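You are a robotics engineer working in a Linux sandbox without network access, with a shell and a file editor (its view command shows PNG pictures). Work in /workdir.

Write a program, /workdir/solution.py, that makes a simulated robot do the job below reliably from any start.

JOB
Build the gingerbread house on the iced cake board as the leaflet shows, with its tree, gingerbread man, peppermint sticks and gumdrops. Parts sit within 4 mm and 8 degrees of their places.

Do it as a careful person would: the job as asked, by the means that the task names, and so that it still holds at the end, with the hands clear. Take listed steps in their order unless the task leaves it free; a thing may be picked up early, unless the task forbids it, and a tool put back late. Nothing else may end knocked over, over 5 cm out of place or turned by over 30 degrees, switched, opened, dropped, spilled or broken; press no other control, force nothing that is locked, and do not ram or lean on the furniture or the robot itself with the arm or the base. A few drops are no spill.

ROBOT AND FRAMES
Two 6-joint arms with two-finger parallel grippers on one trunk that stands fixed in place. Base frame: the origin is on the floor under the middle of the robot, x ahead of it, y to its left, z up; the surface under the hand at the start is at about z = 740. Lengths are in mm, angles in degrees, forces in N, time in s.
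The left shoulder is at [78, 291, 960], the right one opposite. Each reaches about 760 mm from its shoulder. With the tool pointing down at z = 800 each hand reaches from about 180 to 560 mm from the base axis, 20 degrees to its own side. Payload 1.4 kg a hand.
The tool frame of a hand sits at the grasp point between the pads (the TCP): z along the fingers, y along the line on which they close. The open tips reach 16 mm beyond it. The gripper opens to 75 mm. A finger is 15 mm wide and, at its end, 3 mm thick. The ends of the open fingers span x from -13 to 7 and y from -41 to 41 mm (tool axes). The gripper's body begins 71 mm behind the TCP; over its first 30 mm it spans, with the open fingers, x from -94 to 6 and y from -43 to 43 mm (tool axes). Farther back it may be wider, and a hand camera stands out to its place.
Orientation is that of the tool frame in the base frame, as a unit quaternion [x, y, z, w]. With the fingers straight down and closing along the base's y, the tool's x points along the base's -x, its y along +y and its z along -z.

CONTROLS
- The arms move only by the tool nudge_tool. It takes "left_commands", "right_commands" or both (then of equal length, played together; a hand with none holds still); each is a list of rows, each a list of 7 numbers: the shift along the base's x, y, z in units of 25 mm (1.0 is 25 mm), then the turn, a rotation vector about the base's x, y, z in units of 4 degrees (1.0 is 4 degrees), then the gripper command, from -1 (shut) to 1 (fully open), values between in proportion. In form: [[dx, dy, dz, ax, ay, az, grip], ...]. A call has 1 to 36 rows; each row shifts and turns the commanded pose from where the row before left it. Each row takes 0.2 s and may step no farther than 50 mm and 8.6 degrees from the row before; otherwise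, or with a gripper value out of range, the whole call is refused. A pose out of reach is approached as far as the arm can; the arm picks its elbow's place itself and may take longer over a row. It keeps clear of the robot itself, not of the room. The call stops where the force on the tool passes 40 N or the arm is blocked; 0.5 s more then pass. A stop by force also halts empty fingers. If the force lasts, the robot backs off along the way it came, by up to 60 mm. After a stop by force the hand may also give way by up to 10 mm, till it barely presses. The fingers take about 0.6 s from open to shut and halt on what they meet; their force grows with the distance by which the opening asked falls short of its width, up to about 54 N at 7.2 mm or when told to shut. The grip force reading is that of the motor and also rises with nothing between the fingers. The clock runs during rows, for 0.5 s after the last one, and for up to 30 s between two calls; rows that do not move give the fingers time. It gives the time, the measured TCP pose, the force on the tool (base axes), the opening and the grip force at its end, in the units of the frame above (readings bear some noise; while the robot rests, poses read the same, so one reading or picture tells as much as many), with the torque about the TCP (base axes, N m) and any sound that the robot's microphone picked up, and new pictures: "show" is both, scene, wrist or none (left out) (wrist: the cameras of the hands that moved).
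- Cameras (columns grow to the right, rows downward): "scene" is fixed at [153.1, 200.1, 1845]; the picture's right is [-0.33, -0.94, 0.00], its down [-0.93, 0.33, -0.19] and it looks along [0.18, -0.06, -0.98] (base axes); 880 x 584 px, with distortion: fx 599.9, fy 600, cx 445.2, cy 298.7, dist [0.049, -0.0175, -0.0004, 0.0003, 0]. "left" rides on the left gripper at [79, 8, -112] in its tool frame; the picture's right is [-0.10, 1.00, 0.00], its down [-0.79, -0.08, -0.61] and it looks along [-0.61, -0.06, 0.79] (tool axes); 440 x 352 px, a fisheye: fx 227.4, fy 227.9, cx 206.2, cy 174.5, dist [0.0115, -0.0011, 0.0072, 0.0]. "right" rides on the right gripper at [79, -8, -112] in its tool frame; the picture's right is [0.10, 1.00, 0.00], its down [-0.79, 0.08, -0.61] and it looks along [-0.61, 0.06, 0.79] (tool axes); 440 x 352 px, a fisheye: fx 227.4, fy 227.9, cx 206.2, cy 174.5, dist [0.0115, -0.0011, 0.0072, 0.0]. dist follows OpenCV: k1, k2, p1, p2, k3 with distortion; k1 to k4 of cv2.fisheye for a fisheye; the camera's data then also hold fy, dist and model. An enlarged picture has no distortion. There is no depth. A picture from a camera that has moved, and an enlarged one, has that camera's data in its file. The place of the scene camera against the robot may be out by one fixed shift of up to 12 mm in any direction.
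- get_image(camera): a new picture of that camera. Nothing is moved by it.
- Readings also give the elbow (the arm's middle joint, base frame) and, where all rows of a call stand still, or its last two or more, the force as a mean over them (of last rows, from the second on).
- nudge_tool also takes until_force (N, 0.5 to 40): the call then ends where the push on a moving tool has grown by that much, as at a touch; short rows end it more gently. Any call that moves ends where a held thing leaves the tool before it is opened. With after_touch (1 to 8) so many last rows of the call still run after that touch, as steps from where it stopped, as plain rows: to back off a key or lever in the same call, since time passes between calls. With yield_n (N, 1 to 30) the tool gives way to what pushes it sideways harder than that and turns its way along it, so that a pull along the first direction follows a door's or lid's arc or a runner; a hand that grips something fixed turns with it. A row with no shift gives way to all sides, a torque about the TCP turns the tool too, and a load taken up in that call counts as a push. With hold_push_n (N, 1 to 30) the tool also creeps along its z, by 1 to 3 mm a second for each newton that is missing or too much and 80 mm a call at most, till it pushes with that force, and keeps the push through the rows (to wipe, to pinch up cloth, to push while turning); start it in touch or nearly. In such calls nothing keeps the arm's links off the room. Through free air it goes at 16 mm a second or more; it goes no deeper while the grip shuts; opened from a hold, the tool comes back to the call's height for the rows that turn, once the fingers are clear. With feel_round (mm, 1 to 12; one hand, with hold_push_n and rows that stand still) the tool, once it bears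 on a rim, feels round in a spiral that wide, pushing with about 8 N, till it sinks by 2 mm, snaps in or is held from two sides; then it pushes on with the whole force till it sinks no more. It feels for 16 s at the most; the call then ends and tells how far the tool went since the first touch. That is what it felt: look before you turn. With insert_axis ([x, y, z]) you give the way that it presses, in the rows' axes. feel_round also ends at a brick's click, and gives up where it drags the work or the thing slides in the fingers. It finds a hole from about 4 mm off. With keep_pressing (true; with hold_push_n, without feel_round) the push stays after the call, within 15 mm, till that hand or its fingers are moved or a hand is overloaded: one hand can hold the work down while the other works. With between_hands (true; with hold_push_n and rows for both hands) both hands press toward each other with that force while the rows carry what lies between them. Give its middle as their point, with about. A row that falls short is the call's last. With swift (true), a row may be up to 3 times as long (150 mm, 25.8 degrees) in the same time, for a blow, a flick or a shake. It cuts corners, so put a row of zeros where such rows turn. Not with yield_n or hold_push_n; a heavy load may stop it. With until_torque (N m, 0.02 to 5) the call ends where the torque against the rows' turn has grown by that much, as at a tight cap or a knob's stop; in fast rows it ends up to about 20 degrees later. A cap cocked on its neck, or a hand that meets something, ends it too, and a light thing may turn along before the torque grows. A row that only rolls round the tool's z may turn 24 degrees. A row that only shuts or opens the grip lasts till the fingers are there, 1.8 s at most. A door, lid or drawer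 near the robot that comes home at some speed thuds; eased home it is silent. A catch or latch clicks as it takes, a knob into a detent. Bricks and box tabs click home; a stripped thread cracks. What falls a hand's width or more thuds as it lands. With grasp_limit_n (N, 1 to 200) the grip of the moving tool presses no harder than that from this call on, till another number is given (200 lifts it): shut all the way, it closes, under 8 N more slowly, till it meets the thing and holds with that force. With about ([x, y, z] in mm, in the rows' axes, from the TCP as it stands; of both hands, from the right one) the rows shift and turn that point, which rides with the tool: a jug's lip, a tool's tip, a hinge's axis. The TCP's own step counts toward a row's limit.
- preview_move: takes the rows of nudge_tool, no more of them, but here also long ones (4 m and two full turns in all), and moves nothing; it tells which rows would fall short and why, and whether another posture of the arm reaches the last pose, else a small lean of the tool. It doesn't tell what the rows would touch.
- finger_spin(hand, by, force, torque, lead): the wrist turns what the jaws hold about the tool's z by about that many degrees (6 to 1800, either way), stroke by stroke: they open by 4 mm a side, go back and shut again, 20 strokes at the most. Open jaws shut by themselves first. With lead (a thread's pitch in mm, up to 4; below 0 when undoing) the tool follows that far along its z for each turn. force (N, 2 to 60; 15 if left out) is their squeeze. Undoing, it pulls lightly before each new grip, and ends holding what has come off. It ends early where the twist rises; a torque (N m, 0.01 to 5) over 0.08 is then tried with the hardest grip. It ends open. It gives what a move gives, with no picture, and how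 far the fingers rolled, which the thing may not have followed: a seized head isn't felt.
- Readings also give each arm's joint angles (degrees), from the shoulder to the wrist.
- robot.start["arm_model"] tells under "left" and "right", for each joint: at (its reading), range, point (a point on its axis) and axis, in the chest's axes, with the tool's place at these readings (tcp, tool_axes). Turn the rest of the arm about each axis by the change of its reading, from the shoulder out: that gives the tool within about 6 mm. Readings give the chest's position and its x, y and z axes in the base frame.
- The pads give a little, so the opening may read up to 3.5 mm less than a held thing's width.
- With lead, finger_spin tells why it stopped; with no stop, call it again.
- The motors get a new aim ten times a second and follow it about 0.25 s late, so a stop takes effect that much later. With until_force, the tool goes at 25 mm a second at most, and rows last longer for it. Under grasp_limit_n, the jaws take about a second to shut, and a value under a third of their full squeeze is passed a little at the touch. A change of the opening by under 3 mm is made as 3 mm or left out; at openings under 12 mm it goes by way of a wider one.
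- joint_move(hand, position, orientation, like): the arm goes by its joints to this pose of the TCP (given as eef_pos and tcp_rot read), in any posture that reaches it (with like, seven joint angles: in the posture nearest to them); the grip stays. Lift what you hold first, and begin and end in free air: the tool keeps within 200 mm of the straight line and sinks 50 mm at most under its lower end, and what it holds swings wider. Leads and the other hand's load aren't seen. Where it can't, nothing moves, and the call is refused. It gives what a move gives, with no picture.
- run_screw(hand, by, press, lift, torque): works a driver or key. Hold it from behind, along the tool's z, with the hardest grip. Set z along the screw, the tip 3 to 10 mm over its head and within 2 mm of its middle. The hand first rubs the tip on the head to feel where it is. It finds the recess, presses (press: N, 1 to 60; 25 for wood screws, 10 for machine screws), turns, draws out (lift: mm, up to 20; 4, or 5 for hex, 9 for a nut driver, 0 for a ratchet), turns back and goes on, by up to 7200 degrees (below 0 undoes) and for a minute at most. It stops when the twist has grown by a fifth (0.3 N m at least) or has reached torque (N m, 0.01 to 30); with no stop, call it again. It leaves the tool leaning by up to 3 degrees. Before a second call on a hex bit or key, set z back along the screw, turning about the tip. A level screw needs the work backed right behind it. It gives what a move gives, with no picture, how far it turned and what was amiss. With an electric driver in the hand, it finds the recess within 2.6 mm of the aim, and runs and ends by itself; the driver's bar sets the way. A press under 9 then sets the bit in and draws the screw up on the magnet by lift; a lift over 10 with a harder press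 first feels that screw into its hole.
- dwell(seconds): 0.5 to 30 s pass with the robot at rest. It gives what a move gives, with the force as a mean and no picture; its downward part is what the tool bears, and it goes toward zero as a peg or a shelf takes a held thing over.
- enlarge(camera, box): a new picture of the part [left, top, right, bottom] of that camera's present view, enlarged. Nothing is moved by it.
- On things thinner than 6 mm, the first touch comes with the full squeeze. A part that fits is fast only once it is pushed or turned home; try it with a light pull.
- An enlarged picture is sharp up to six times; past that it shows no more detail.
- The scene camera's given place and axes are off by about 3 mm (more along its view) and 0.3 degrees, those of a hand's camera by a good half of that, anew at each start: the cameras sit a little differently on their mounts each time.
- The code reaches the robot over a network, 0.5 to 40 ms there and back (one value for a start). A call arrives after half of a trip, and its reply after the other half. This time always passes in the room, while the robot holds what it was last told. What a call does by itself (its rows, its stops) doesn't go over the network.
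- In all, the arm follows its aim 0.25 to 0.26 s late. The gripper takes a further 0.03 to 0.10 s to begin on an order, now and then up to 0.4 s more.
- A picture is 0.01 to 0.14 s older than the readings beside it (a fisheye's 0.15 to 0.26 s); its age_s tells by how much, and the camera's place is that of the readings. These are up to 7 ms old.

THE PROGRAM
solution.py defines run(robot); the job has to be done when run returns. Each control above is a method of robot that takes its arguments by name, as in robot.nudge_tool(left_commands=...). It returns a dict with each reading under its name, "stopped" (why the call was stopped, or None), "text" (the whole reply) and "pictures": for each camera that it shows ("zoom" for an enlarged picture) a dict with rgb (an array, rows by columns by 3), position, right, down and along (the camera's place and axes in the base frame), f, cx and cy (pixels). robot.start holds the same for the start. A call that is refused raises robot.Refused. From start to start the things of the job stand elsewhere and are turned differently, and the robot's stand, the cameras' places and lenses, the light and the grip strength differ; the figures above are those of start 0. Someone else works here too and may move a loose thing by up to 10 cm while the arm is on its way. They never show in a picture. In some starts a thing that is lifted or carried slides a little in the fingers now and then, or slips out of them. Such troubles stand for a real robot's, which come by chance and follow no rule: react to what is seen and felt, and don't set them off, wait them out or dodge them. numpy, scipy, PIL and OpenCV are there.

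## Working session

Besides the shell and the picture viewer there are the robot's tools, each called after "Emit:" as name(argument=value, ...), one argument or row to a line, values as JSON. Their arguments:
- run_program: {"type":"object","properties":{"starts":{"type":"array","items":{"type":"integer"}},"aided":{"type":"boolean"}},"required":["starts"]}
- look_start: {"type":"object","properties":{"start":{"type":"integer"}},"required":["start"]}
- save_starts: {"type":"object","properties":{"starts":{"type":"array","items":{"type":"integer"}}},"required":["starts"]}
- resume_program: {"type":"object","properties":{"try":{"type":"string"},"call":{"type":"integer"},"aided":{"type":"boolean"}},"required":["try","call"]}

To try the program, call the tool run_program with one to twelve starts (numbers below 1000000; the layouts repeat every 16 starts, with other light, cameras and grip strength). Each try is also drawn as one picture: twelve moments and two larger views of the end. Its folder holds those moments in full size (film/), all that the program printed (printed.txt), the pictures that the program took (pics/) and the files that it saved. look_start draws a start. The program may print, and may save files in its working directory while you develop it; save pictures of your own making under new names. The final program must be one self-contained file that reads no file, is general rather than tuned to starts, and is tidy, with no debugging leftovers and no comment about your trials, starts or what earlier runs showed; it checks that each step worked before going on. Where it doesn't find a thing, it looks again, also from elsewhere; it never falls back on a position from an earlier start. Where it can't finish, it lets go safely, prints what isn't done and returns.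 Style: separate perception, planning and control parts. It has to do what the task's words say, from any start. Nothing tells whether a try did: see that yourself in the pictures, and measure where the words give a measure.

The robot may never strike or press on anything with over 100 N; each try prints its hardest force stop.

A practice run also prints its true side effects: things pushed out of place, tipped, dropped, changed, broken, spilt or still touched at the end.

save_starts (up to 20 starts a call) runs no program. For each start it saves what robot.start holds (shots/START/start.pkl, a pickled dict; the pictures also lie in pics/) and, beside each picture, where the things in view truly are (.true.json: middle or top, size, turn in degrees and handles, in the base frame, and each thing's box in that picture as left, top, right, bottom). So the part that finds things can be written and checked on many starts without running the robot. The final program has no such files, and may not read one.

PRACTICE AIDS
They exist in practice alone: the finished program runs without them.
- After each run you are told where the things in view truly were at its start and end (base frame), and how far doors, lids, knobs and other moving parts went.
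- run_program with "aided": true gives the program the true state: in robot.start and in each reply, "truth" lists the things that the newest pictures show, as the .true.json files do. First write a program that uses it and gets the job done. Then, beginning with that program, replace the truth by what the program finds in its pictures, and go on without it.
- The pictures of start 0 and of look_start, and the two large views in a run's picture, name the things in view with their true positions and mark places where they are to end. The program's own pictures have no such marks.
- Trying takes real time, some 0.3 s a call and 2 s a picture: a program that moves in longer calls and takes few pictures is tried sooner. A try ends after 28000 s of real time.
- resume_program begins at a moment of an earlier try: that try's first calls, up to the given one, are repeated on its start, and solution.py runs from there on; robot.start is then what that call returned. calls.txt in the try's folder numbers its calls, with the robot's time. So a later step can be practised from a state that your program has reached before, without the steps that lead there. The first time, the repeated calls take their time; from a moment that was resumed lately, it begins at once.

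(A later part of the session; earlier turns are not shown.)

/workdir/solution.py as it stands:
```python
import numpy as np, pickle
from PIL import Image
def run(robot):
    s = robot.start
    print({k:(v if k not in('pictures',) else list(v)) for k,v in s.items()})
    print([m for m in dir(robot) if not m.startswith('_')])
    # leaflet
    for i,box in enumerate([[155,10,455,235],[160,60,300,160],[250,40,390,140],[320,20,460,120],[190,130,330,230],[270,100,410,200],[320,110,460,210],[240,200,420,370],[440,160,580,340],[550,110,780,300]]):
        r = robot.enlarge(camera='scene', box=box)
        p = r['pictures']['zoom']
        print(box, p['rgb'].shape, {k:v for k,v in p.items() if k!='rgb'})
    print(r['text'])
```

```bash
mkdir -p /workdir/dev && cd /workdir/dev
cat > base0.py <<'EOF'
import numpy as np, cv2, pickle, time
from scipy.spatial.transform import Rotation as Rot
def T_of(R=np.eye(3), p=(0,0,0)):
    T=np.eye(4); T[:3,:3]=R; T[:3,3]=p; return T
def rv(v): return Rot.from_rotvec(v).as_matrix()
def Rz(d): return rv([0,0,np.radians(d)])
def Ry(d): return rv([0,np.radians(d),0])
def Rx(d): return rv([np.radians(d),0,0])
def logR(R): return Rot.from_matrix(R).as_rotvec()
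DOWN=np.diag([-1.,1,-1])
def pose(r,h): return T_of(Rot.from_quat(r[h+'_tcp_rot']).as_matrix(), r[h+'_eef_pos'])
class Kin:
    def __init__(s,start,h):
        m=start['arm_model'][h]; k=[0,1,3,4,5,6]
        c=np.array(start['chest position'],float).round(0)
        s.q0=np.radians(np.array(m['at'])[k]); s.lim=np.radians(np.array(m['range'])[k])
        s.pt=np.array(m['point'])[k]+c; s.ax=np.array(m['axis'])[k]; s.ax/=np.linalg.norm(s.ax,axis=1)[:,None]
        s.T0=T_of(Rot.from_matrix(np.array(m['tool_axes']).T).as_matrix(),np.array(m['tcp'])+c)
    def fk(s,q,jac=False):
        T=np.eye(4); P=[];A=[]
        for i in range(6):
            P.append(T[:3,:3]@s.pt[i]+T[:3,3]);A.append(T[:3,:3]@s.ax[i])
            R=cv2.Rodrigues(s.ax[i]*(q[i]-s.q0[i]))[0]
            T=T@T_of(R,s.pt[i]-R@s.pt[i])
        T=T@s.T0
        if not jac: return T
        P=np.array(P);A=np.array(A)
        return T,np.vstack([np.cross(A,T[:3,3]-P).T,A.T])
    def ik(s,T,q):
        q=q.copy()
        for it in range(60):
            F,J=s.fk(q,True)
            e=np.r_[T[:3,3]-F[:3,3],200*logR(T[:3,:3]@F[:3,:3].T)]
            if np.linalg.norm(e)<0.02: break
            J[3:]*=200
            d=J.T@np.linalg.solve(J@J.T+25*np.eye(6),e)
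            d*=min(1,0.3/np.abs(d).max())
            q=np.clip(q+d,s.lim[:,0],s.lim[:,1])
        return q,np.linalg.norm(e)
def qof(r,h): return np.radians(np.array(r[h+'_joint angles'])[[0,1,3,4,5,6]])
def rows_between(A,B,g,step=30,rstep=6):
    d=B[:3,3]-A[:3,3]; w=np.degrees(logR(B[:3,:3]@A[:3,:3].T))
    n=int(max(1,np.ceil(np.linalg.norm(d)/step),np.ceil(np.linalg.norm(w)/rstep)))
    return [[*map(float,d/n/25),*map(float,w/n/4),g]]*n
EOF
cat > /tmp/e1.py <<'EOF'
def run(robot):
    r=robot.start; h='left'; K=Kin(r,h)
    cmd=pose(r,h)
    def show(tag,r,cmd):
        P=pose(r,h); q=qof(r,h); F=K.fk(q)
        qc,_=K.ik(cmd,q)
        print(tag,'t',r['clock'],'err',np.round(P[:3,3]-cmd[:3,3],1),np.round(np.degrees(logR(P[:3,:3]@cmd[:3,:3].T)),2),'dq',np.round(np.degrees(q-qc),2),'fk',np.round(F[:3,3]-P[:3,3],1),'F',r[h+'_wrist_force'],r['stopped'])
    def go(T,tag,**k):
        nonlocal cmd
        t=time.time()
        r=robot.nudge_tool(left_commands=rows_between(cmd,T,1.0),**k); cmd=T; show(tag+' %.1fs'%(time.time()-t),r,cmd); return r
    r=go(T_of(DOWN,[400,100,900]),'a'); print(r['text']); print(list(r))
    for i in range(3): go(cmd,'still')
    for ax in range(3):
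        for sgn in (1,-1):
            for i in range(6):
                T=cmd.copy(); T[ax,3]+=sgn*1.0; go(T,f'ax{ax} {sgn}')
    for ax in range(3):
        for sgn in (1,-1):
            for i in range(4):
                T=cmd.copy(); T[:3,:3]=rv(np.eye(3)[ax]*sgn*np.radians(1))@T[:3,:3]; go(T,f'rot{ax} {sgn}')
    t=time.time(); r=robot.get_image(camera='left'); print(time.time()-t, r['text'], list(r))
    t=time.time(); r=robot.enlarge(camera='left',box=[150,20,290,132]); print(time.time()-t, r['text'], {k:(v if k!='rgb' else v.shape) for k,v in r['pictures']['zoom'].items()})
    print(robot.preview_move(left_commands=[[10,0,0,0,0,0,1]])['text'])
EOF
cat base0.py /tmp/e1.py > ../solution.py
```

```text
(no output)
```

Emit:
run_program(
  starts=[0],
)

```text
start 0: the program ran to its end; ended at 48 s after 67 calls; force stops 0; side effects: none; picture: runs/004_start0/film.png
truly, at the start (base frame, mm): iced cake board middle [421.0, 13.0, 752.0], turned 173.0 degrees; gingerbread wall middle [360.0, 250.0, 779.0], turned -95.0 degrees; doorway gable middle [463.0, 241.0, 801.0], turned -95.0 degrees; tree half middle [487.0, 419.0, 789.0], turned -97.0 degrees; gingerbread roof middle [351.0, -426.0, 752.0], turned -160.0 degrees; gingerbread wall middle [411.0, 246.0, 779.0], turned -95.0 degrees; window gable middle [515.0, 237.0, 801.0], turned -95.0 degrees; tree half middle [539.0, 412.0, 789.0], turned -97.0 degrees; gingerbread roof middle [395.0, -206.0, 752.0], turned 1.0 degrees; gingerbread door cookie middle [384.0, 432.0, 773.0], turned -97.0 degrees; gingerbread man middle [436.0, 426.0, 778.0], turned -97.0 degrees; gingerbread chimney middle [479.0, -453.0, 763.0], turned -34.0 degrees; peppermint stick middle [478.0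, -202.0, 775.0], turned -91.0 degrees; peppermint stick middle [478.0, -242.0, 775.0], turned -91.0 degrees; red gumdrop middle [288.0, -185.0, 750.0], turned -28.0 degrees; green gumdrop middle [467.0, -304.0, 750.0], turned -119.0 degrees
truly, at the end (base frame, mm): iced cake board middle [421.0, 13.0, 752.0], turned 173.0 degrees; gingerbread wall middle [360.0, 250.0, 779.0], turned -95.0 degrees; doorway gable middle [463.0, 241.0, 801.0], turned -95.0 degrees; tree half middle [487.0, 419.0, 789.0], turned -97.0 degrees; gingerbread roof middle [351.0, -426.0, 752.0], turned -160.0 degrees; gingerbread wall middle [411.0, 246.0, 779.0], turned -95.0 degrees; window gable middle [515.0, 237.0, 801.0], turned -95.0 degrees; tree half middle [539.0, 412.0, 789.0], turned -97.0 degrees; gingerbread roof middle [395.0, -206.0, 752.0], turned 1.0 degrees; gingerbread door cookie middle [384.0, 432.0, 773.0], turned -97.0 degrees; gingerbread man middle [436.0, 426.0, 778.0], turned -97.0 degrees; gingerbread chimney middle [479.0, -453.0, 763.0], turned -34.0 degrees; peppermint stick middle [478.0, -202.0, 775.0], turned -91.0 degrees; peppermint stick middle [478.0, -242.0, 775.0], turned -91.0 degrees; red gumdrop middle [288.0, -185.0, 750.0], turned -28.0 degrees; green gumdrop middle [467.0, -304.0, 750.0], turned -119.0 degrees
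3  0.56  0.44] fk [-0.4 -0.1 -0.5] F [-1.9, 1.9, -0.3] None
rot1 1 0.6s t 39.0 err [1.5 0.9 0.4] [ 0.13 -0.56  0.45] dq [-0.12 -0.3   0.34 -0.51  0.4   0.43] fk [ 0.2  0.1 -0.3] F [-1.8, 0.6, -0.1] None
rot1 -1 0.5s t 39.8 err [-2.3  1.1 -2. ] [0.35 0.78 0.22] dq [ 0.01  0.32  0.14  0.37 -0.04  0.14] fk [-0.  -0.2 -0.2] F [3.0, -1.4, -0.4] None
rot1 -1 0.9s t 40.5 err [-2.1  0.1 -1.5] [0.12 0.86 0.11] dq [-0.06  0.42 -0.23  0.63 -0.29  0.05] fk [0.1 0.4 0.2] F [2.8, -1.0, 0.6] None
rot1 -1 0.9s t 41.2 err [-1.7  0.3 -1.9] [-0.11  0.95  0.  ] dq [-0.13  0.51 -0.27  0.58 -0.54 -0.13] fk [-0.1 -0.   0.2] F [2.8, -1.4, -0.6] None
rot1 -1 1.5s t 41.9 err [-1.7 -0.4 -2.3] [-0.23  1.15 -0.23] dq [-0.11  0.68 -0.4   0.62 -0.7  -0.31] fk [-0.2  0.1  0. ] F [3.1, -1.1, -0.4] None
rot2 1 0.8s t 42.8 err [-2.   0.7 -2. ] [-0.24  0.69 -0.66] dq [-0.12  0.17  0.35  0.08 -0.4  -0.72] fk [-0.1  0.5 -0.2] F [1.1, 0.0, -0.3] None
rot2 1 0.7s t 43.5 err [-1.6  0.3 -1.9] [-0.01  0.46 -0.62] dq [-0.03  0.26  0.1   0.14 -0.2  -0.53] fk [0.2 0.4 0. ] F [0.1, 0.2, -0.5] None
rot2 1 0.7s t 44.2 err [-1.9  1.1 -2.5] [-0.02  0.69 -0.59] dq [-0.04  0.26  0.24  0.1  -0.3  -0.75] fk [-0.  -0.2  0.1] F [2.3, -0.2, -0.1] None
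rot2 1 0.7s t 44.9 err [-1.5  1.2 -2.5] [ 0.09  0.69 -0.68] dq [-0.15  0.36  0.08  0.17 -0.3  -0.86] fk [0.3 0.2 0.1] F [0.5, -0.9, 0.0] None
rot2 -1 0.8s t 45.6 err [-0.8  0.4 -1.7] [-0.01  0.57  0.32] dq [-0.14  0.36 -0.06  0.2  -0.3   0.15] fk [ 0.  -0.  -0.2] F [-0.9, 0.2, -1.0] None
rot2 -1 0.6s t 46.4 err [-1.   0.  -1.6] [-0.01  0.46  0.86] dq [-0.13  0.16  0.2   0.04 -0.2   0.86] fk [ 0.1  0.2 -0.1] F [0.7, -1.2, -0.4] None
rot2 -1 1.7s t 47.1 err [-1.5  0.5 -1.9] [-0.    0.46  0.83] dq [-0.12  0.07  0.36 -0.02 -0.3   0.67] fk [ 0.1 -0.3  0.3] F [-0.1, 0.1, -0.9] None
rot2 -1 0.9s t 47.8 err [-0.1 -0.1 -0.7] [-0.23  0.23  0.92] dq [-0.21  0.07  0.11  0.02 -0.3   0.79] fk [-0.2  0.3 -0.1] F [-1.0, 1.3, -0.7] None
1.399904489517212 taken ['stopped', 'text', 'taken', 'pictures']
0.7380192279815674 2.55 times; it has an f, cx and cy of its own {'position': array([ 321.5,  106.5, 1013.1]), 'right': array([ 0.0801,  0.9968, -0.0029]), 'down': array([ 0.7904, -0.0617,  0.6095]), 'along': array([ 0.6074, -0.0511, -0.7928]), 'f': 581.0, 'cx': 173.2, 'cy': 520.0, 'age_s': 0.203, 'rgb': (440, 440, 3)}
left hand would fall short: row 1 (row 1: joint 4 at its end (1 is at the shoulder); short by 178.0 mm and 0.0 degrees; no clear posture reaches the last pose from here)
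```

```bash
cd /workdir/runs/004_start0; head -62 printed.txt | cut -c1-170
```

```text
a 1.7s t 1.8 err [-2.6  1.5  0.4] [-0.23  0.23 -0.69] dq [-0.01 -0.62  0.9  -0.28 -0.2  -0.71] fk [ 0.2 -0.3  0.2] F [-2.4, 1.2, 0.0] None
clock: 1.8
left_eef_pos: [397.4, 101.5, 900.4]
left_tcp_rot: [0.006, 1.0, -0.002, -0.002]
left_wrist_force: [-2.4, 1.2, 0.0]
left_ft_torque: [0.0, 0.03, -0.05]
left_finger_gap: 75.0
left_finger_force: 0.1
left_joint angles: [27.5, 37.3, 0.0, 73.1, 69.6, 89.8, 26.8]
left_elbow: [219.9, 217.1, 1169.9]
right_eef_pos: [284.5, -419.8, 953.8]
right_tcp_rot: [0.004, 1.0, -0.003, -0.006]
right_wrist_force: [0.2, -0.6, -0.5]
right_ft_torque: [-0.02, -0.02, 0.01]
right_finger_gap: 75.0
right_finger_force: 0.0
right_joint angles: [-23.8, 5.6, 0.0, 104.8, 70.1, 90.5, -23.3]
right_elbow: [101.9, -318.0, 1223.1]
left joints allow a turn about the tool's z of: [150.0, -90.0]
chest position: [0.3, -0.1, 959.9]
chest axes: [[1.0, 0.0, 0.0], [0.0, 1.0, 0.0], [0.0, 0.0, 1.0]]
['stopped', 'text', 'clock', 'left_eef_pos', 'left_tcp_rot', 'left_wrist_force', 'left_ft_torque', 'left_finger_gap', 'left_finger_force', 'left_joint angles', 'left_elbo
still 0.6s t 2.5 err [-1.7  1.4  0.3] [-0.23  0.11 -0.69] dq [-0.11 -0.52  0.79 -0.27 -0.2  -0.71] fk [-0.   0.2  0. ] F [-2.2, 1.7, -1.2] None
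still 0.7s t 3.2 err [-1.6  1.3  0.3] [-0.23  0.11 -0.69] dq [-0.11 -0.52  0.79 -0.27 -0.2  -0.71] fk [-0.1  0.3  0. ] F [-1.8, 1.9, 0.2] None
still 0.6s t 3.9 err [-1.6  1.3  0.3] [-0.23  0.11 -0.69] dq [-0.11 -0.52  0.69 -0.27 -0.2  -0.71] fk [0.3 0.1 0.4] F [-2.1, 2.0, -0.3] None
ax0 1 0.6s t 4.7 err [0.1 0.2 0.6] [-0.34 -0.23 -0.57] dq [-0.05 -0.24  0.37 -0.32 -0.2  -0.65] fk [-0.3  0.1 -0.5] F [-2.0, 2.1, -0.7] None
ax0 1 0.7s t 5.4 err [1.3 0.5 0.3] [-0.34 -0.34 -0.46] dq [-0.09 -0.17  0.25 -0.47 -0.2  -0.59] fk [-0.4 -0.5 -0.3] F [-3.1, 1.1, -1.5] None
ax0 1 1.7s t 6.1 err [0.5 0.1 1. ] [-0.34 -0.34 -0.46] dq [-0.03 -0.3   0.22 -0.32 -0.2  -0.53] fk [-0.1 -0.3  0. ] F [-3.3, 2.3, -0.7] None
ax0 1 0.8s t 6.8 err [ 0.  -0.2  0.8] [-0.34 -0.34 -0.46] dq [ 0.03 -0.33  0.4  -0.37 -0.2  -0.47] fk [-0.4 -0.2 -0.3] F [-3.4, 1.9, -0.5] None
ax0 1 0.7s t 7.5 err [-0.4  0.1  0.5] [-0.34 -0.34 -0.46] dq [-0.01 -0.45  0.58 -0.52 -0.2  -0.41] fk [ 0.1 -0.3  0.1] F [-2.1, 1.0, -0.5] None
ax0 1 0.7s t 8.2 err [ 0.9 -0.5  0.8] [-0.34 -0.34 -0.34] dq [-0.05 -0.29  0.36 -0.47 -0.2  -0.35] fk [-0.5  0.2 -0.5] F [-3.1, 1.1, -1.0] None
ax0 -1 0.9s t 9.0 err [ 1.  -0.6  0.5] [-0.34 -0.34 -0.46] dq [-0.01 -0.16  0.08 -0.32 -0.2  -0.41] fk [-0.2 -0.1  0.1] F [0.8, -1.0, -0.2] None
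ax0 -1 0.7s t 9.7 err [ 1.4 -0.4 -0.1] [-0.34 -0.11 -0.34] dq [-0.06  0.07 -0.1  -0.17 -0.2  -0.47] fk [-0.5  0.1 -0.1] F [1.6, -0.4, 0.9] None
ax0 -1 0.7s t 10.4 err [ 2.2 -0.5 -0.1] [-0.34 -0.11 -0.46] dq [-0.12  0.3  -0.48 -0.02 -0.2  -0.53] fk [-0.3  0.2 -0.1] F [2.0, -0.9, 1.0] None
ax0 -1 1.5s t 11.1 err [-0.3  0.7 -2.2] [ 0.    0.46 -0.46] dq [-0.08  0.43 -0.06  0.03 -0.2  -0.59] fk [ 0.  -0.1 -0.3] F [3.6, -2.0, 0.2] None
ax0 -1 0.7s t 11.8 err [-0.4  0.7 -1.8] [ 0.    0.46 -0.57] dq [-0.05  0.45 -0.23  0.18 -0.2  -0.65] fk [ 0.1 -0.4 -0.1] F [3.3, -1.0, 0.7] None
ax0 -1 0.6s t 12.6 err [-1.9  1.1 -2.3] [ 0.11  0.57 -0.69] dq [-0.01  0.18  0.4   0.02 -0.2  -0.71] fk [-0.3 -0.  -0.2] F [4.0, -1.1, -0.2] None
ax1 1 0.6s t 13.4 err [-2.   1.7 -2.4] [ 0.11  0.57 -0.46] dq [-0.09  0.1   0.41 -0.   -0.2  -0.59] fk [ 0.2 -0.3  0.3] F [1.0, 0.0, -1.2] None
ax1 1 0.7s t 14.1 err [-1.5  0.5 -2. ] [ 0.    0.46 -0.46] dq [ 0.03  0.31  0.12  0.17 -0.2  -0.48] fk [-0.3 -0.1 -0.3] F [-1.1, 0.0, -0.7] None
ax1 1 0.7s t 14.8 err [-1.3  0.5 -2.1] [ 0.11  0.57 -0.34] dq [-0.05  0.33  0.03  0.15 -0.2  -0.36] fk [0.2 0.1 0. ] F [2.3, -1.1, -0.7] None
ax1 1 0.7s t 15.5 err [-1.1  0.2 -1.8] [ 0.11  0.57 -0.23] dq [-0.04  0.34 -0.06  0.22 -0.2  -0.24] fk [0.1 0.1 0. ] F [2.6, -1.7, 0.2] None
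ax1 1 1.7s t 16.2 err [-1.7  0.4 -2.5] [ 0.11  0.69 -0.11] dq [-0.02  0.35  0.06  0.19 -0.2  -0.12] fk [ 0.2 -0.1  0.2] F [4.0, -1.8, 0.1] None
ax1 1 0.9s t 17.0 err [-1.9  0.7 -2.4] [0.11 0.69 0.  ] dq [ 0.    0.27  0.17  0.16 -0.2  -0.01] fk [ 0.  -0.4  0.2] F [2.8, -1.6, 1.1] None
ax1 -1 0.7s t 17.7 err [-1.7  1.7 -2.4] [0.11 0.57 0.  ] dq [-0.12  0.16  0.36  0.09 -0.2  -0.12] fk [-0.2 -0.4  0.2] F [0.0, -0.3, -0.8] None
ax1 -1 0.7s t 18.4 err [-1.7  1.8 -2. ] [ 0.11  0.57 -0.11] dq [-0.14  0.04  0.44  0.02 -0.2  -0.24] fk [-0.1 -0.3  0.2] F [-0.1, 0.6, -1.4] None
ax1 -1 0.6s t 19.1 err [-0.4  0.5 -0.7] [-0.11  0.23 -0.34] dq [-0.05  0.03  0.13 -0.05 -0.2  -0.36] fk [-0.1 -0.2  0.1] F [-2.0, 0.9, -0.3] None
ax1 -1 0.9s t 19.9 err [0.  0.9 0. ] [-0.23  0.11 -0.34] dq [-0.17 -0.09  0.12 -0.13 -0.2  -0.48] fk [ 0.4 -0.1  0.1] F [-0.6, 0.5, -0.3] None
ax1 -1 1.0s t 20.7 err [ 0.6 -0.4  0.7] [-0.34 -0.23 -0.46] dq [ 0.01 -0.1  -0.09 -0.1  -0.2  -0.49] fk [-0.1 -0.2  0.3] F [-2.8, 0.7, -0.4] None
ax1 -1 1.5s t 21.4 err [0.5 0.3 0.8] [-0.34 -0.23 -0.46] dq [-0.11 -0.22  0.1  -0.18 -0.2  -0.61] fk [0.  0.1 0.2] F [-0.8, 0.8, 0.1] None
ax2 1 0.7s t 22.1 err [1.6 0.2 0.7] [-0.34 -0.34 -0.46] dq [-0.11 -0.09 -0.11 -0.29 -0.2  -0.61] fk [ 0.1 -0.5  0.2] F [-2.3, 1.8, -0.4] None
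ax2 1 0.7s t 22.8 err [1.2 0.6 0.2] [-0.34 -0.23 -0.34] dq [-0.21 -0.07 -0.03 -0.2  -0.2  -0.61] fk [0.2 0.1 0.3] F [-2.3, 1.5, -0.6] None
ax2 1 0.7s t 23.6 err [1.2 0.1 0. ] [-0.34 -0.23 -0.46] dq [-0.11 -0.04  0.05 -0.31 -0.2  -0.61] fk [-0.1 -0.  -0.1] F [-2.6, 1.0, 0.5] None
ax2 1 0.7s t 24.4 err [ 1.3  0.4 -0.5] [-0.34 -0.23 -0.34] dq [-0.21 -0.01  0.04 -0.32 -0.2  -0.61] fk [0.2 0.2 0.3] F [-2.2, 1.6, 0.1] None
ax2 1 0.8s t 25.1 err [ 1.2  0.1 -0.5] [-0.34 -0.11 -0.46] dq [-0.11  0.01  0.13 -0.33 -0.2  -0.61] fk [-0.4  0.1 -0.2] F [-2.0, 1.9, -0.1] None
ax2 1 0.7s t 25.8 err [ 0.8  0.6 -1.2] [-0.23  0.   -0.34] dq [-0.11  0.03  0.22 -0.35 -0.2  -0.61] fk [-0.3 -0.2  0. ] F [-1.4, 0.6, -0.6] None
ax2 -1 1.6s t 26.5 err [ 0.8  0.6 -0.1] [-0.23  0.   -0.34] dq [-0.11  0.01  0.03 -0.13 -0.2  -0.61] fk [-0.3 -0.2 -0.1] F [-2.1, 0.5, -0.9] None
ax2 -1 0.8s t 27.2 err [1.  0.8 0.7] [-0.34 -0.11 -0.34] dq [-0.21 -0.01 -0.16 -0.02 -0.2  -0.61] fk [ 0.2 -0.   0. ] F [-0.9, -0.3, -0.6] None
ax2 -1 0.7s t 28.0 err [0.2 0.6 0.8] [-0.23  0.11 -0.46] dq [-0.11 -0.04 -0.05  0.19 -0.2  -0.61] fk [-0.6  0.2 -0.2] F [1.1, -0.1, 0.6] None
ax2 -1 0.8s t 28.7 err [-0.7  1.3  0.8] [-0.11  0.34 -0.34] dq [-0.11 -0.07 -0.03  0.3  -0.2  -0.61] fk [-0.1 -0.2  0. ] F [0.7, 0.6, -0.1] None
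ax2 -1 0.8s t 29.4 err [-0.5  0.5  1.3] [-0.11  0.23 -0.46] dq [-0.11 -0.09 -0.11  0.31 -0.2  -0.61] fk [0.  0.4 0. ] F [-0.7, 1.0, 1.4] None
ax2 -1 0.7s t 30.1 err [-0.5  0.5  2.2] [-0.11  0.23 -0.46] dq [-0.11 -0.12 -0.3   0.52 -0.2  -0.61] fk [0.  0.4 0.1] F [0.8, -0.1, 0.8] None
rot0 1 0.5s t 30.8 err [-1.2  0.   1.8] [-0.66  0.   -0.46] dq [-0.15 -0.62  0.52 -0.26 -0.59 -0.66] fk [0.3 0.2 0.3] F [-1.0, 1.0, 0.1] None
```

```bash
cd /workdir/dev; cat > /tmp/e2.py <<'EOF'
def project_scene(c,P):
    d=np.array(P)-c['position']; x,y,z=d@c['right'],d@c['down'],d@c['along']; x/=z;y/=z
    r2=x*x+y*y; k=1+c['dist'][0]*r2+c['dist'][1]*r2*r2
    return c['f']*x*k+c['cx'],c['fy']*y*k+c['cy'],c['f']/z
def run(robot):
    r=robot.start; c=r['pictures']['scene']
    L=pose(r,'left'); Rr=pose(r,'right')
    robot.nudge_tool(left_commands=rows_between(L,T_of(Rz(70)@DOWN,[120,600,1100]),1.0))
    robot.nudge_tool(right_commands=rows_between(Rr,T_of(Rz(-70)@DOWN,[120,-600,1100]),1.0))
    out={}
    done=[]
    for t in r['truth']:
        u,v,s=project_scene(c,t['centre'])
        w=max(147,max(t['size'])*s*1.75 if 'board' in t['name'] else 0)
        if any(abs(u-a)<25 and abs(v-b)<18 for a,b in done): continue
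        done.append((u,v))
        box=[int(max(0,u-w/2)),int(max(0,v-w/3)),int(min(879,u+w/2)),int(min(583,v+w/3))]
        z=robot.enlarge(camera='scene',box=box)['pictures']['zoom']
        print(len(done),t['name'])
        out[len(done)]=(t['name'],z)
    pickle.dump((out,r['truth']),open('zooms.pkl','wb'))
EOF
cat base0.py /tmp/e2.py > ../solution.py
```

```text
(no output)
```

Emit:
run_program(
  starts=[5,6,13],
  aided=true,
)

```text
start 5: the program ran to its end; ended at 5 s after 16 calls; force stops 0; side effects: none; picture: runs/005_start5/film.png
truly, at the start (base frame, mm): iced cake board middle [357.0, 11.0, 752.0], turned -95.0 degrees; gingerbread wall middle [207.0, 240.0, 779.0], turned -90.0 degrees; doorway gable middle [311.0, 240.0, 801.0], turned -90.0 degrees; tree half middle [347.0, 400.0, 789.0], turned -117.0 degrees; gingerbread roof middle [244.0, -274.0, 752.0], turned -1.0 degrees; gingerbread wall middle [259.0, 240.0, 779.0], turned -90.0 degrees; window gable middle [363.0, 240.0, 801.0], turned -90.0 degrees; tree half middle [393.0, 376.0, 789.0], turned -117.0 degrees; gingerbread roof middle [363.0, -267.0, 752.0], turned -4.0 degrees; gingerbread door cookie middle [255.0, 448.0, 773.0], turned -117.0 degrees; gingerbread man middle [301.0, 424.0, 778.0], turned -117.0 degrees; gingerbread chimney middle [466.0, -346.0, 763.0], turned 35.0 degrees; peppermint stick middle [473.0, -213.0, 775.0], turned -77.0 degrees; peppermint stick middle [482.0, -252.0, 775.0], turned -77.0 degrees; red gumdrop middle [478.0, -455.0, 750.0], turned 166.0 degrees; green gumdrop middle [329.0, -444.0, 750.0], turned 172.0 degrees
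truly, at the end (base frame, mm): iced cake board middle [357.0, 11.0, 752.0], turned -95.0 degrees; gingerbread wall middle [207.0, 240.0, 779.0], turned -90.0 degrees; doorway gable middle [311.0, 240.0, 801.0], turned -90.0 degrees; tree half middle [347.0, 400.0, 789.0], turned -117.0 degrees; gingerbread roof middle [244.0, -274.0, 752.0], turned -1.0 degrees; gingerbread wall middle [259.0, 240.0, 779.0], turned -90.0 degrees; window gable middle [363.0, 240.0, 801.0], turned -90.0 degrees; tree half middle [393.0, 376.0, 789.0], turned -117.0 degrees; gingerbread roof middle [363.0, -267.0, 752.0], turned -4.0 degrees; gingerbread door cookie middle [255.0, 448.0, 773.0], turned -117.0 degrees; gingerbread man middle [301.0, 424.0, 778.0], turned -117.0 degrees; gingerbread chimney middle [466.0, -346.0, 763.0], turned 35.0 degrees; peppermint stick middle [473.0, -213.0, 775.0], turned -77.0 degrees; peppermint stick middle [482.0, -252.0, 775.0], turned -77.0 degrees; red gumdrop middle [478.0, -455.0, 750.0], turned 166.0 degrees; green gumdrop middle [329.0, -444.0, 750.0], turned 172.0 degrees
1 iced cake board
2 gingerbread wall
3 doorway gable
4 tree half
5 gingerbread roof
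6 gingerbread wall
7 window gable
8 tree half
9 gingerbread roof
10 gingerbread door cookie
11 gingerbread man
12 gingerbread chimney
13 peppermint stick
14 green gumdrop

start 6: the program ran to its end; ended at 4 s after 17 calls; force stops 0; side effects: none; picture: runs/005_start6/film.png
truly, at the start (base frame, mm): iced cake board middle [571.0, 59.0, 752.0], turned -87.0 degrees; gingerbread wall middle [401.0, 287.0, 779.0], turned -90.0 degrees; doorway gable middle [505.0, 288.0, 801.0], turned -90.0 degrees; tree half middle [546.0, 461.0, 789.0], turned -73.0 degrees; gingerbread roof middle [395.0, -83.0, 752.0], turned 177.0 degrees; gingerbread wall middle [453.0, 287.0, 779.0], turned -90.0 degrees; window gable middle [557.0, 288.0, 801.0], turned -90.0 degrees; tree half middle [595.0, 477.0, 789.0], turned -73.0 degrees; gingerbread roof middle [477.0, -259.0, 752.0], turned -47.0 degrees; gingerbread door cookie middle [446.0, 431.0, 773.0], turned -73.0 degrees; gingerbread man middle [496.0, 446.0, 778.0], turned -73.0 degrees; gingerbread chimney middle [555.0, -414.0, 763.0], turned -123.0 degrees; peppermint stick middle [675.0, -221.0, 775.0], turned -118.0 degrees; peppermint stick middle [656.0, -256.0, 775.0], turned -118.0 degrees; red gumdrop middle [616.0, -139.0, 750.0], turned -78.0 degrees; green gumdrop middle [356.0, -283.0, 750.0], turned 82.0 degrees
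truly, at the end (base frame, mm): iced cake board middle [571.0, 59.0, 752.0], turned -87.0 degrees; gingerbread wall middle [401.0, 287.0, 779.0], turned -90.0 degrees; doorway gable middle [505.0, 288.0, 801.0], turned -90.0 degrees; tree half middle [546.0, 461.0, 789.0], turned -73.0 degrees; gingerbread roof middle [395.0, -83.0, 752.0], turned 177.0 degrees; gingerbread wall middle [453.0, 287.0, 779.0], turned -90.0 degrees; window gable middle [557.0, 288.0, 801.0], turned -90.0 degrees; tree half middle [595.0, 477.0, 789.0], turned -73.0 degrees; gingerbread roof middle [477.0, -259.0, 752.0], turned -47.0 degrees; gingerbread door cookie middle [446.0, 431.0, 773.0], turned -73.0 degrees; gingerbread man middle [496.0, 446.0, 778.0], turned -73.0 degrees; gingerbread chimney middle [555.0, -414.0, 763.0], turned -123.0 degrees; peppermint stick middle [675.0, -221.0, 775.0], turned -118.0 degrees; peppermint stick middle [656.0, -256.0, 775.0], turned -118.0 degrees; red gumdrop middle [616.0, -139.0, 750.0], turned -78.0 degrees; green gumdrop middle [356.0, -283.0, 750.0], turned 82.0 degrees
1 iced cake board
2 gingerbread wall
3 doorway gable
4 tree half
5 gingerbread roof
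6 gingerbread wall
7 window gable
8 tree half
9 gingerbread roof
10 gingerbread door cookie
11 gingerbread man
12 gingerbread chimney
13 peppermint stick
14 red gumdrop
15 green gumdrop

start 13: the program ran to its end; ended at 4 s after 17 calls; force stops 0; side effects: none; picture: runs/005_start13/film.png
truly, at the start (base frame, mm): iced cake board middle [425.0, 20.0, 752.0], turned 8.0 degrees; gingerbread wall middle [343.0, 247.0, 779.0], turned -94.0 degrees; doorway gable middle [447.0, 240.0, 801.0], turned -94.0 degrees; tree half middle [424.0, 438.0, 789.0], turned -61.0 degrees; gingerbread roof middle [340.0, -295.0, 752.0], turned -177.0 degrees; gingerbread wall middle [395.0, 243.0, 779.0], turned -94.0 degrees; window gable middle [499.0, 236.0, 801.0], turned -94.0 degrees; tree half middle [470.0, 463.0, 789.0], turned -61.0 degrees; gingerbread roof middle [465.0, -230.0, 752.0], turned 18.0 degrees; gingerbread door cookie middle [333.0, 388.0, 773.0], turned -61.0 degrees; gingerbread man middle [379.0, 413.0, 778.0], turned -61.0 degrees; gingerbread chimney middle [376.0, -408.0, 763.0], turned -13.0 degrees; peppermint stick middle [563.0, -243.0, 775.0], turned -92.0 degrees; peppermint stick middle [561.0, -283.0, 775.0], turned -92.0 degrees; red gumdrop middle [507.0, -347.0, 750.0], turned -174.0 degrees; green gumdrop middle [559.0, -185.0, 750.0], turned 89.0 degrees
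truly, at the end (base frame, mm): iced cake board middle [425.0, 20.0, 752.0], turned 8.0 degrees; gingerbread wall middle [343.0, 247.0, 779.0], turned -94.0 degrees; doorway gable middle [447.0, 240.0, 801.0], turned -94.0 degrees; tree half middle [424.0, 438.0, 789.0], turned -61.0 degrees; gingerbread roof middle [340.0, -295.0, 752.0], turned -177.0 degrees; gingerbread wall middle [395.0, 243.0, 779.0], turned -94.0 degrees; window gable middle [499.0, 236.0, 801.0], turned -94.0 degrees; tree half middle [470.0, 463.0, 789.0], turned -61.0 degrees; gingerbread roof middle [465.0, -230.0, 752.0], turned 18.0 degrees; gingerbread door cookie middle [333.0, 388.0, 773.0], turned -61.0 degrees; gingerbread man middle [379.0, 413.0, 778.0], turned -61.0 degrees; gingerbread chimney middle [376.0, -408.0, 763.0], turned -13.0 degrees; peppermint stick middle [563.0, -243.0, 775.0], turned -92.0 degrees; peppermint stick middle [561.0, -283.0, 775.0], turned -92.0 degrees; red gumdrop middle [507.0, -347.0, 750.0], turned -174.0 degrees; green gumdrop middle [559.0, -185.0, 750.0], turned 89.0 degrees
1 iced cake board
2 gingerbread wall
3 doorway gable
4 tree half
5 gingerbread roof
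6 gingerbread wall
7 window gable
8 tree half
9 gingerbread roof
10 gingerbread door cookie
11 gingerbread man
12 gingerbread chimney
13 peppermint stick
14 red gumdrop
15 green gumdrop
```

View /workdir/runs/005_start6/pics/001_zoom.png

```text
The path /workdir/runs/005_start6/pics/001_zoom.png does not exist. Please provide a valid path.
```

View /workdir/runs/005_start5/pics/007_zoom.png

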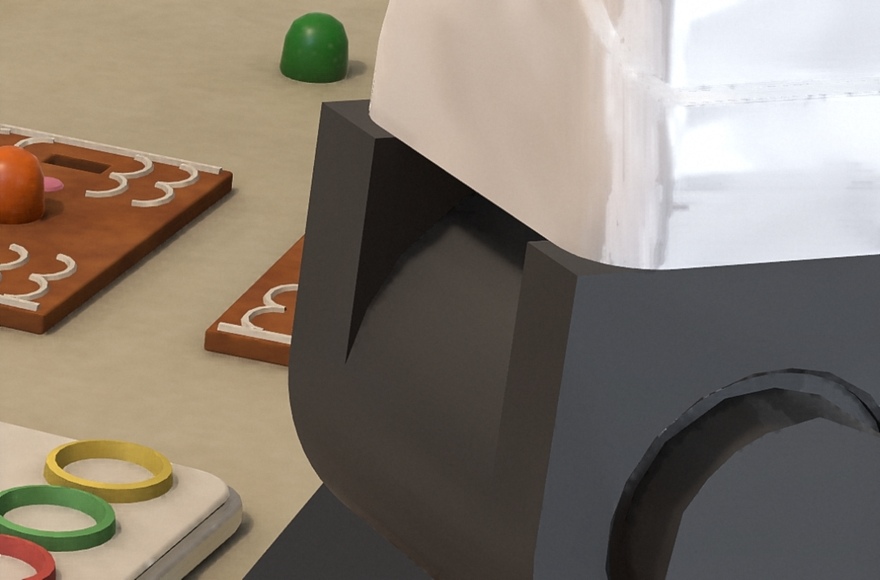

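View /workdir/runs/005_start5/pics/004_zoom.png

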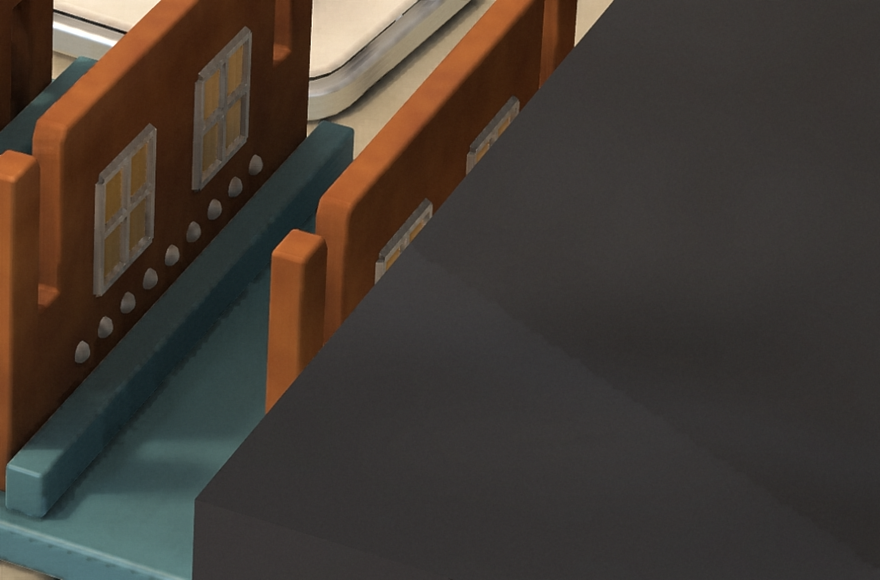

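View /workdir/runs/005_start5/pics/001_zoom.png

```text
The path /workdir/runs/005_start5/pics/001_zoom.png does not exist. Please provide a valid path.
```

View /workdir/runs/005_start6/pics/003_zoom.png

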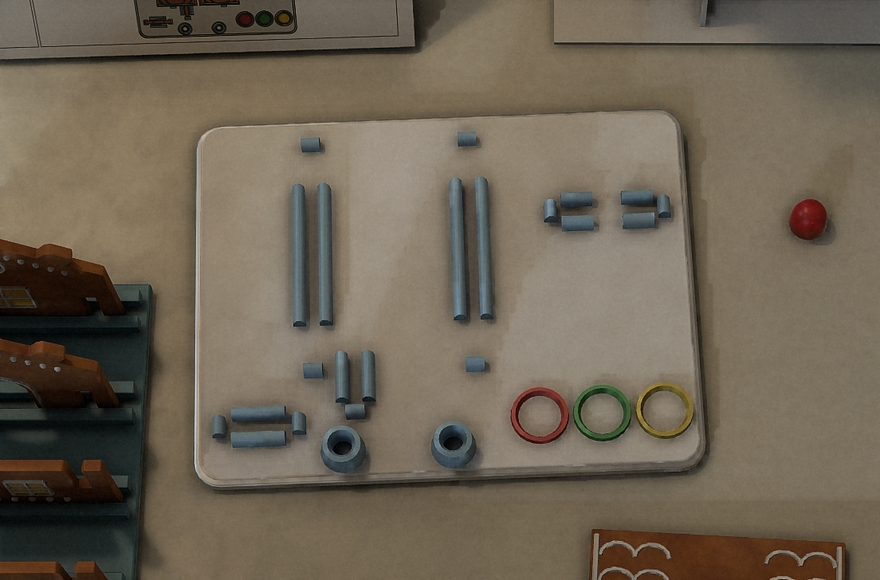

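View /workdir/runs/005_start5/pics/003_zoom.png

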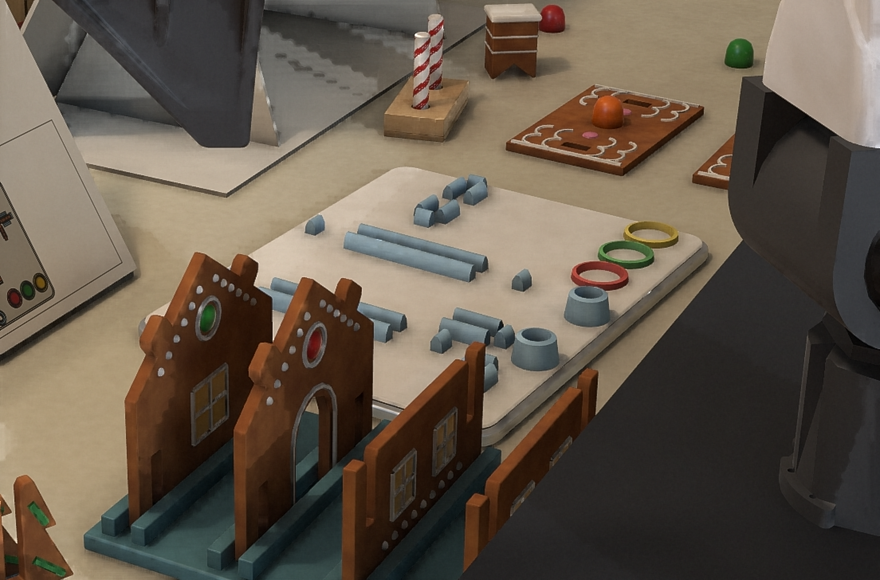

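View /workdir/runs/005_start5/pics/005_zoom.png

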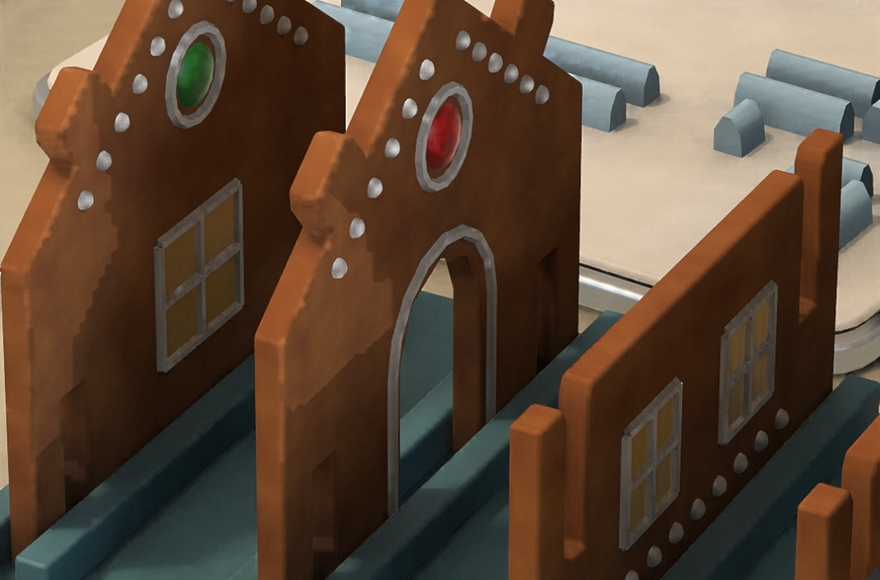

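View /workdir/runs/005_start5/pics/006_zoom.png

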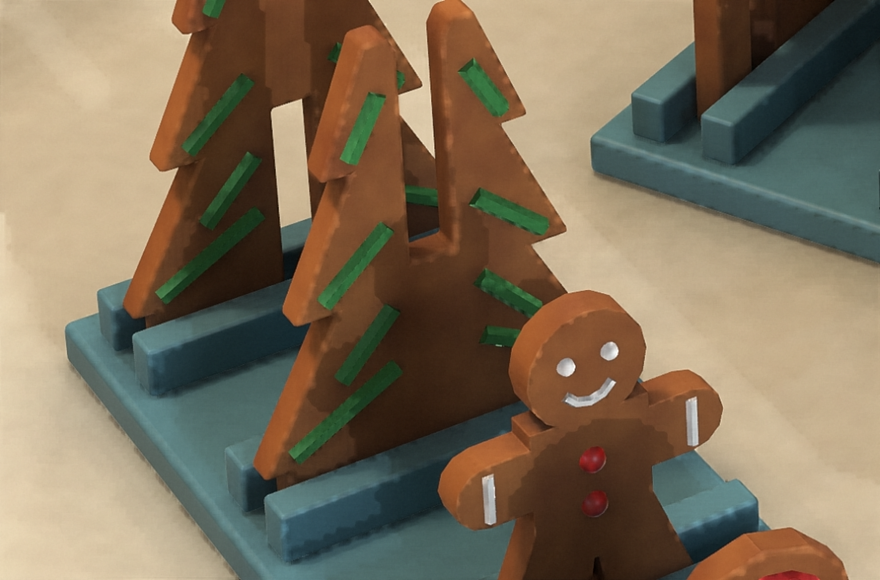

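```bash
cd /workdir/dev
cat >> base0.py <<'EOF'
class Arm0:
    def __init__(s,robot,h):
        s.robot=robot; s.h=h; s.K=Kin(robot.start,h); s.cmd=pose(robot.start,h); s.q=qof(robot.start,h); s.g=1.0; s.r=robot.start
        c=robot.start['pictures'][h]; s.cam=np.linalg.inv(s.cmd)@T_of(np.array([c['right'],c['down'],c['along']]).T,c['position'])
    def rows(s,rows,**k):
        for i in range(0,len(rows),36):
            s.r=s.robot.nudge_tool(**{s.h+'_commands':rows[i:i+36]},**k)
            if s.r['stopped']: print('STOP',s.r['stopped']); break
        return s.r
    def go(s,T,step=30,**k):
        r=s.rows(rows_between(s.cmd,T,s.g,step),**k); s.cmd=T.copy(); s.q=qof(r,s.h); return r
    def goj(s,T):
        q,e=s.K.ik(T,s.q)
        if e>1: print('unreachable',e,T[:3,3]); return None
        n=int(np.ceil(np.degrees(np.abs(q-s.q).max())/4))+1; rows=[]; A=s.cmd
        for i in range(1,n+1):
            B=s.K.fk(s.q+(q-s.q)*i/n) if i<n else T
            rows+=rows_between(A,B,s.g,45,8); A=B
        r=s.rows(rows); s.cmd=T.copy(); s.q=qof(r,s.h); return r
    def grip(s,mm,**k):
        s.g=float(np.clip(mm/37.5-1,-1,1)); return s.rows([[0,0,0,0,0,0,s.g]]*3,**k)
    def look_pose(s,target,az,el,dist,aim=(0,-0.35,1)):
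        # camera looks along azimuth az, el degrees below horizontal; target appears along 'aim' in camera axes
        a=np.array([np.cos(np.radians(az))*np.cos(np.radians(el)),np.sin(np.radians(az))*np.cos(np.radians(el)),-np.sin(np.radians(el))])
        right=np.array([-np.sin(np.radians(az)),np.cos(np.radians(az)),0]); down=np.cross(a,right)
        Rv=np.array([right,down,a]).T
        aim=np.array(aim)/np.linalg.norm(aim); ang=np.arctan2(aim[1],aim[2])
        Rc=Rv@rv([ang,0,0])
        return T_of(Rc,np.array(target)-a*dist)@np.linalg.inv(s.cam)
EOF
cat > /tmp/e3.py <<'EOF'
def run(robot):
    A=Arm0(robot,'left'); B=Arm0(robot,'right')
    b=[t for t in robot.start['truth'] if 'board' in t['name']][0]
    Tb=T_of(Rz(b['yaw']),[*b['centre'][:2],750])
    out=[]
    def shots(arm,boxes):
        robot.dwell(seconds=0.5)
        p=robot.get_image(camera=arm.h)['pictures'][arm.h]
        zs=[robot.enlarge(camera=arm.h,box=bx)['pictures']['zoom'] for bx in boxes]
        out.append(dict(h=arm.h,r={k:v for k,v in arm.r.items() if k not in('pictures',)},p=p,zs=zs))
    A.goj(T_of(DOWN,[300,200,1000]))
    for tgt,az,el,d in [((0,0),0,88,330),((60,50),-30,85,230),((-60,50),-30,85,230),((60,-50),-30,85,230),((-60,-50),-30,85,230),((0,0),-70,55,290),((0,0),-10,55,290),((0,0),30,70,290)]:
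        P=(Tb@[*tgt,0,1])[:3]
        T=A.look_pose(P,az,el,d)
        print(np.round(T[:3,3]))
        if A.goj(T) is None: continue
        shots(A,[[106+i*67,20+j*65,180+i*67,94+j*65] for j in range(2) for i in range(3)]+[[96,0,316,220]])
    pickle.dump((out,robot.start['truth']),open('views.pkl','wb'))
EOF
cat base0.py /tmp/e3.py > ../solution.py
```

```text
(no output)
```

Emit:
run_program(
  starts=[1],
  aided=true,
)

```text
start 1: the program ran to its end; ended at 19 s after 41 calls; force stops 0; side effects: none; picture: runs/006_start1/film.png
truly, at the start (base frame, mm): iced cake board middle [377.0, 40.0, 752.0], turned -180.0 degrees; gingerbread wall middle [242.0, 285.0, 779.0], turned -100.0 degrees; doorway gable middle [345.0, 267.0, 801.0], turned -100.0 degrees; tree half middle [346.0, 465.0, 789.0], turned -98.0 degrees; gingerbread roof middle [294.0, -177.0, 752.0], turned -2.0 degrees; gingerbread wall middle [294.0, 276.0, 779.0], turned -100.0 degrees; window gable middle [396.0, 258.0, 801.0], turned -100.0 degrees; tree half middle [398.0, 458.0, 789.0], turned -98.0 degrees; gingerbread roof middle [415.0, -214.0, 752.0], turned -8.0 degrees; gingerbread door cookie middle [243.0, 479.0, 773.0], turned -98.0 degrees; gingerbread man middle [295.0, 472.0, 778.0], turned -98.0 degrees; gingerbread chimney middle [509.0, -389.0, 763.0], turned -37.0 degrees; peppermint stick middle [516.0, -195.0, 775.0], turned -92.0 degrees; peppermint stick middle [515.0, -235.0, 775.0], turned -92.0 degrees; red gumdrop middle [506.0, -110.0, 750.0], turned 9.0 degrees; green gumdrop middle [360.0, -387.0, 750.0], turned -98.0 degrees
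truly, at the end (base frame, mm): iced cake board middle [377.0, 40.0, 752.0], turned -180.0 degrees; gingerbread wall middle [242.0, 285.0, 779.0], turned -100.0 degrees; doorway gable middle [345.0, 267.0, 801.0], turned -100.0 degrees; tree half middle [346.0, 465.0, 789.0], turned -98.0 degrees; gingerbread roof middle [294.0, -177.0, 752.0], turned -2.0 degrees; gingerbread wall middle [294.0, 276.0, 779.0], turned -100.0 degrees; window gable middle [396.0, 258.0, 801.0], turned -100.0 degrees; tree half middle [398.0, 458.0, 789.0], turned -98.0 degrees; gingerbread roof middle [415.0, -214.0, 752.0], turned -8.0 degrees; gingerbread door cookie middle [243.0, 479.0, 773.0], turned -98.0 degrees; gingerbread man middle [295.0, 472.0, 778.0], turned -98.0 degrees; gingerbread chimney middle [509.0, -389.0, 763.0], turned -37.0 degrees; peppermint stick middle [516.0, -195.0, 775.0], turned -92.0 degrees; peppermint stick middle [515.0, -235.0, 775.0], turned -92.0 degrees; red gumdrop middle [506.0, -110.0, 750.0], turned 9.0 degrees; green gumdrop middle [360.0, -387.0, 750.0], turned -98.0 degrees
[410.  40. 948.]
unreachable 128.6843057443656 [409.59349752  39.8663647  948.03443505]
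[344. -26. 850.]
unreachable 81.13215157667693 [343.69343835 -25.56577257 849.84937779]
[464. -26. 850.]
unreachable 70.03899799617774 [463.69343835 -25.56577257 849.84937779]
[344.  74. 850.]
[464.  74. 850.]
unreachable 68.75481862717464 [463.69343835  74.43422743 849.84937779]
[357.  94. 901.]
[320.  50. 901.]
[363.  32. 911.]
```

```bash
cd /workdir/dev; cat > tools.py <<'EOF'
import numpy as np, cv2, pickle, glob, json
def bgr(p): return cv2.cvtColor(p['rgb'] if isinstance(p,dict) else p,cv2.COLOR_RGB2BGR)
def grid(ims,n,size=None,out='/tmp/v.png'):
    if size is None: size=ims[0].shape[1::-1]
    def fit(i):
        s=min(size[0]/i.shape[1],size[1]/i.shape[0]); j=cv2.resize(i,(int(i.shape[1]*s),int(i.shape[0]*s)),interpolation=cv2.INTER_AREA) if s!=1 else i
        o=np.zeros((size[1],size[0],3),np.uint8); o[:j.shape[0],:j.shape[1]]=j; return o
    ims=[fit(i) for i in ims]
    while len(ims)%n: ims.append(ims[0]*0)
    cv2.imwrite(out,np.vstack([np.hstack(ims[i:i+n]) for i in range(0,len(ims),n)]))
EOF
python3 -c "
from tools import *
v,t=pickle.load(open('../runs/006_start1/views.pkl','rb'))
grid([bgr(x['p']) for x in v]+[bgr(x['zs'][-1]) for x in v]+[bgr(z) for z in v[1]['zs'][1:5]],4,(440,440))
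for z in v[1]['zs']: print(z['f'],z['cx'],z['cy'],z['along'],z['rgb'].shape)
print(v[1]['p']['along'])
"
```

```text
887.0 522.9 767.6 [ 0.2809 -0.7552 -0.5923] (440, 440, 3)
997.0 199.2 806.7 [ 0.2809 -0.7552 -0.5923] (440, 440, 3)
868.2 -114.4 761.7 [ 0.2809 -0.7552 -0.5923] (440, 440, 3)
1151.6 573.0 514.5 [ 0.2809 -0.7552 -0.5923] (440, 440, 3)
1257.5 197.1 525.6 [ 0.2809 -0.7552 -0.5923] (440, 440, 3)
1125.1 -169.1 510.9 [ 0.2809 -0.7552 -0.5923] (440, 440, 3)
330.3 220.4 357.6 [ 0.2809 -0.7552 -0.5923] (440, 440, 3)
[ 0.2809 -0.7552 -0.5923]
```

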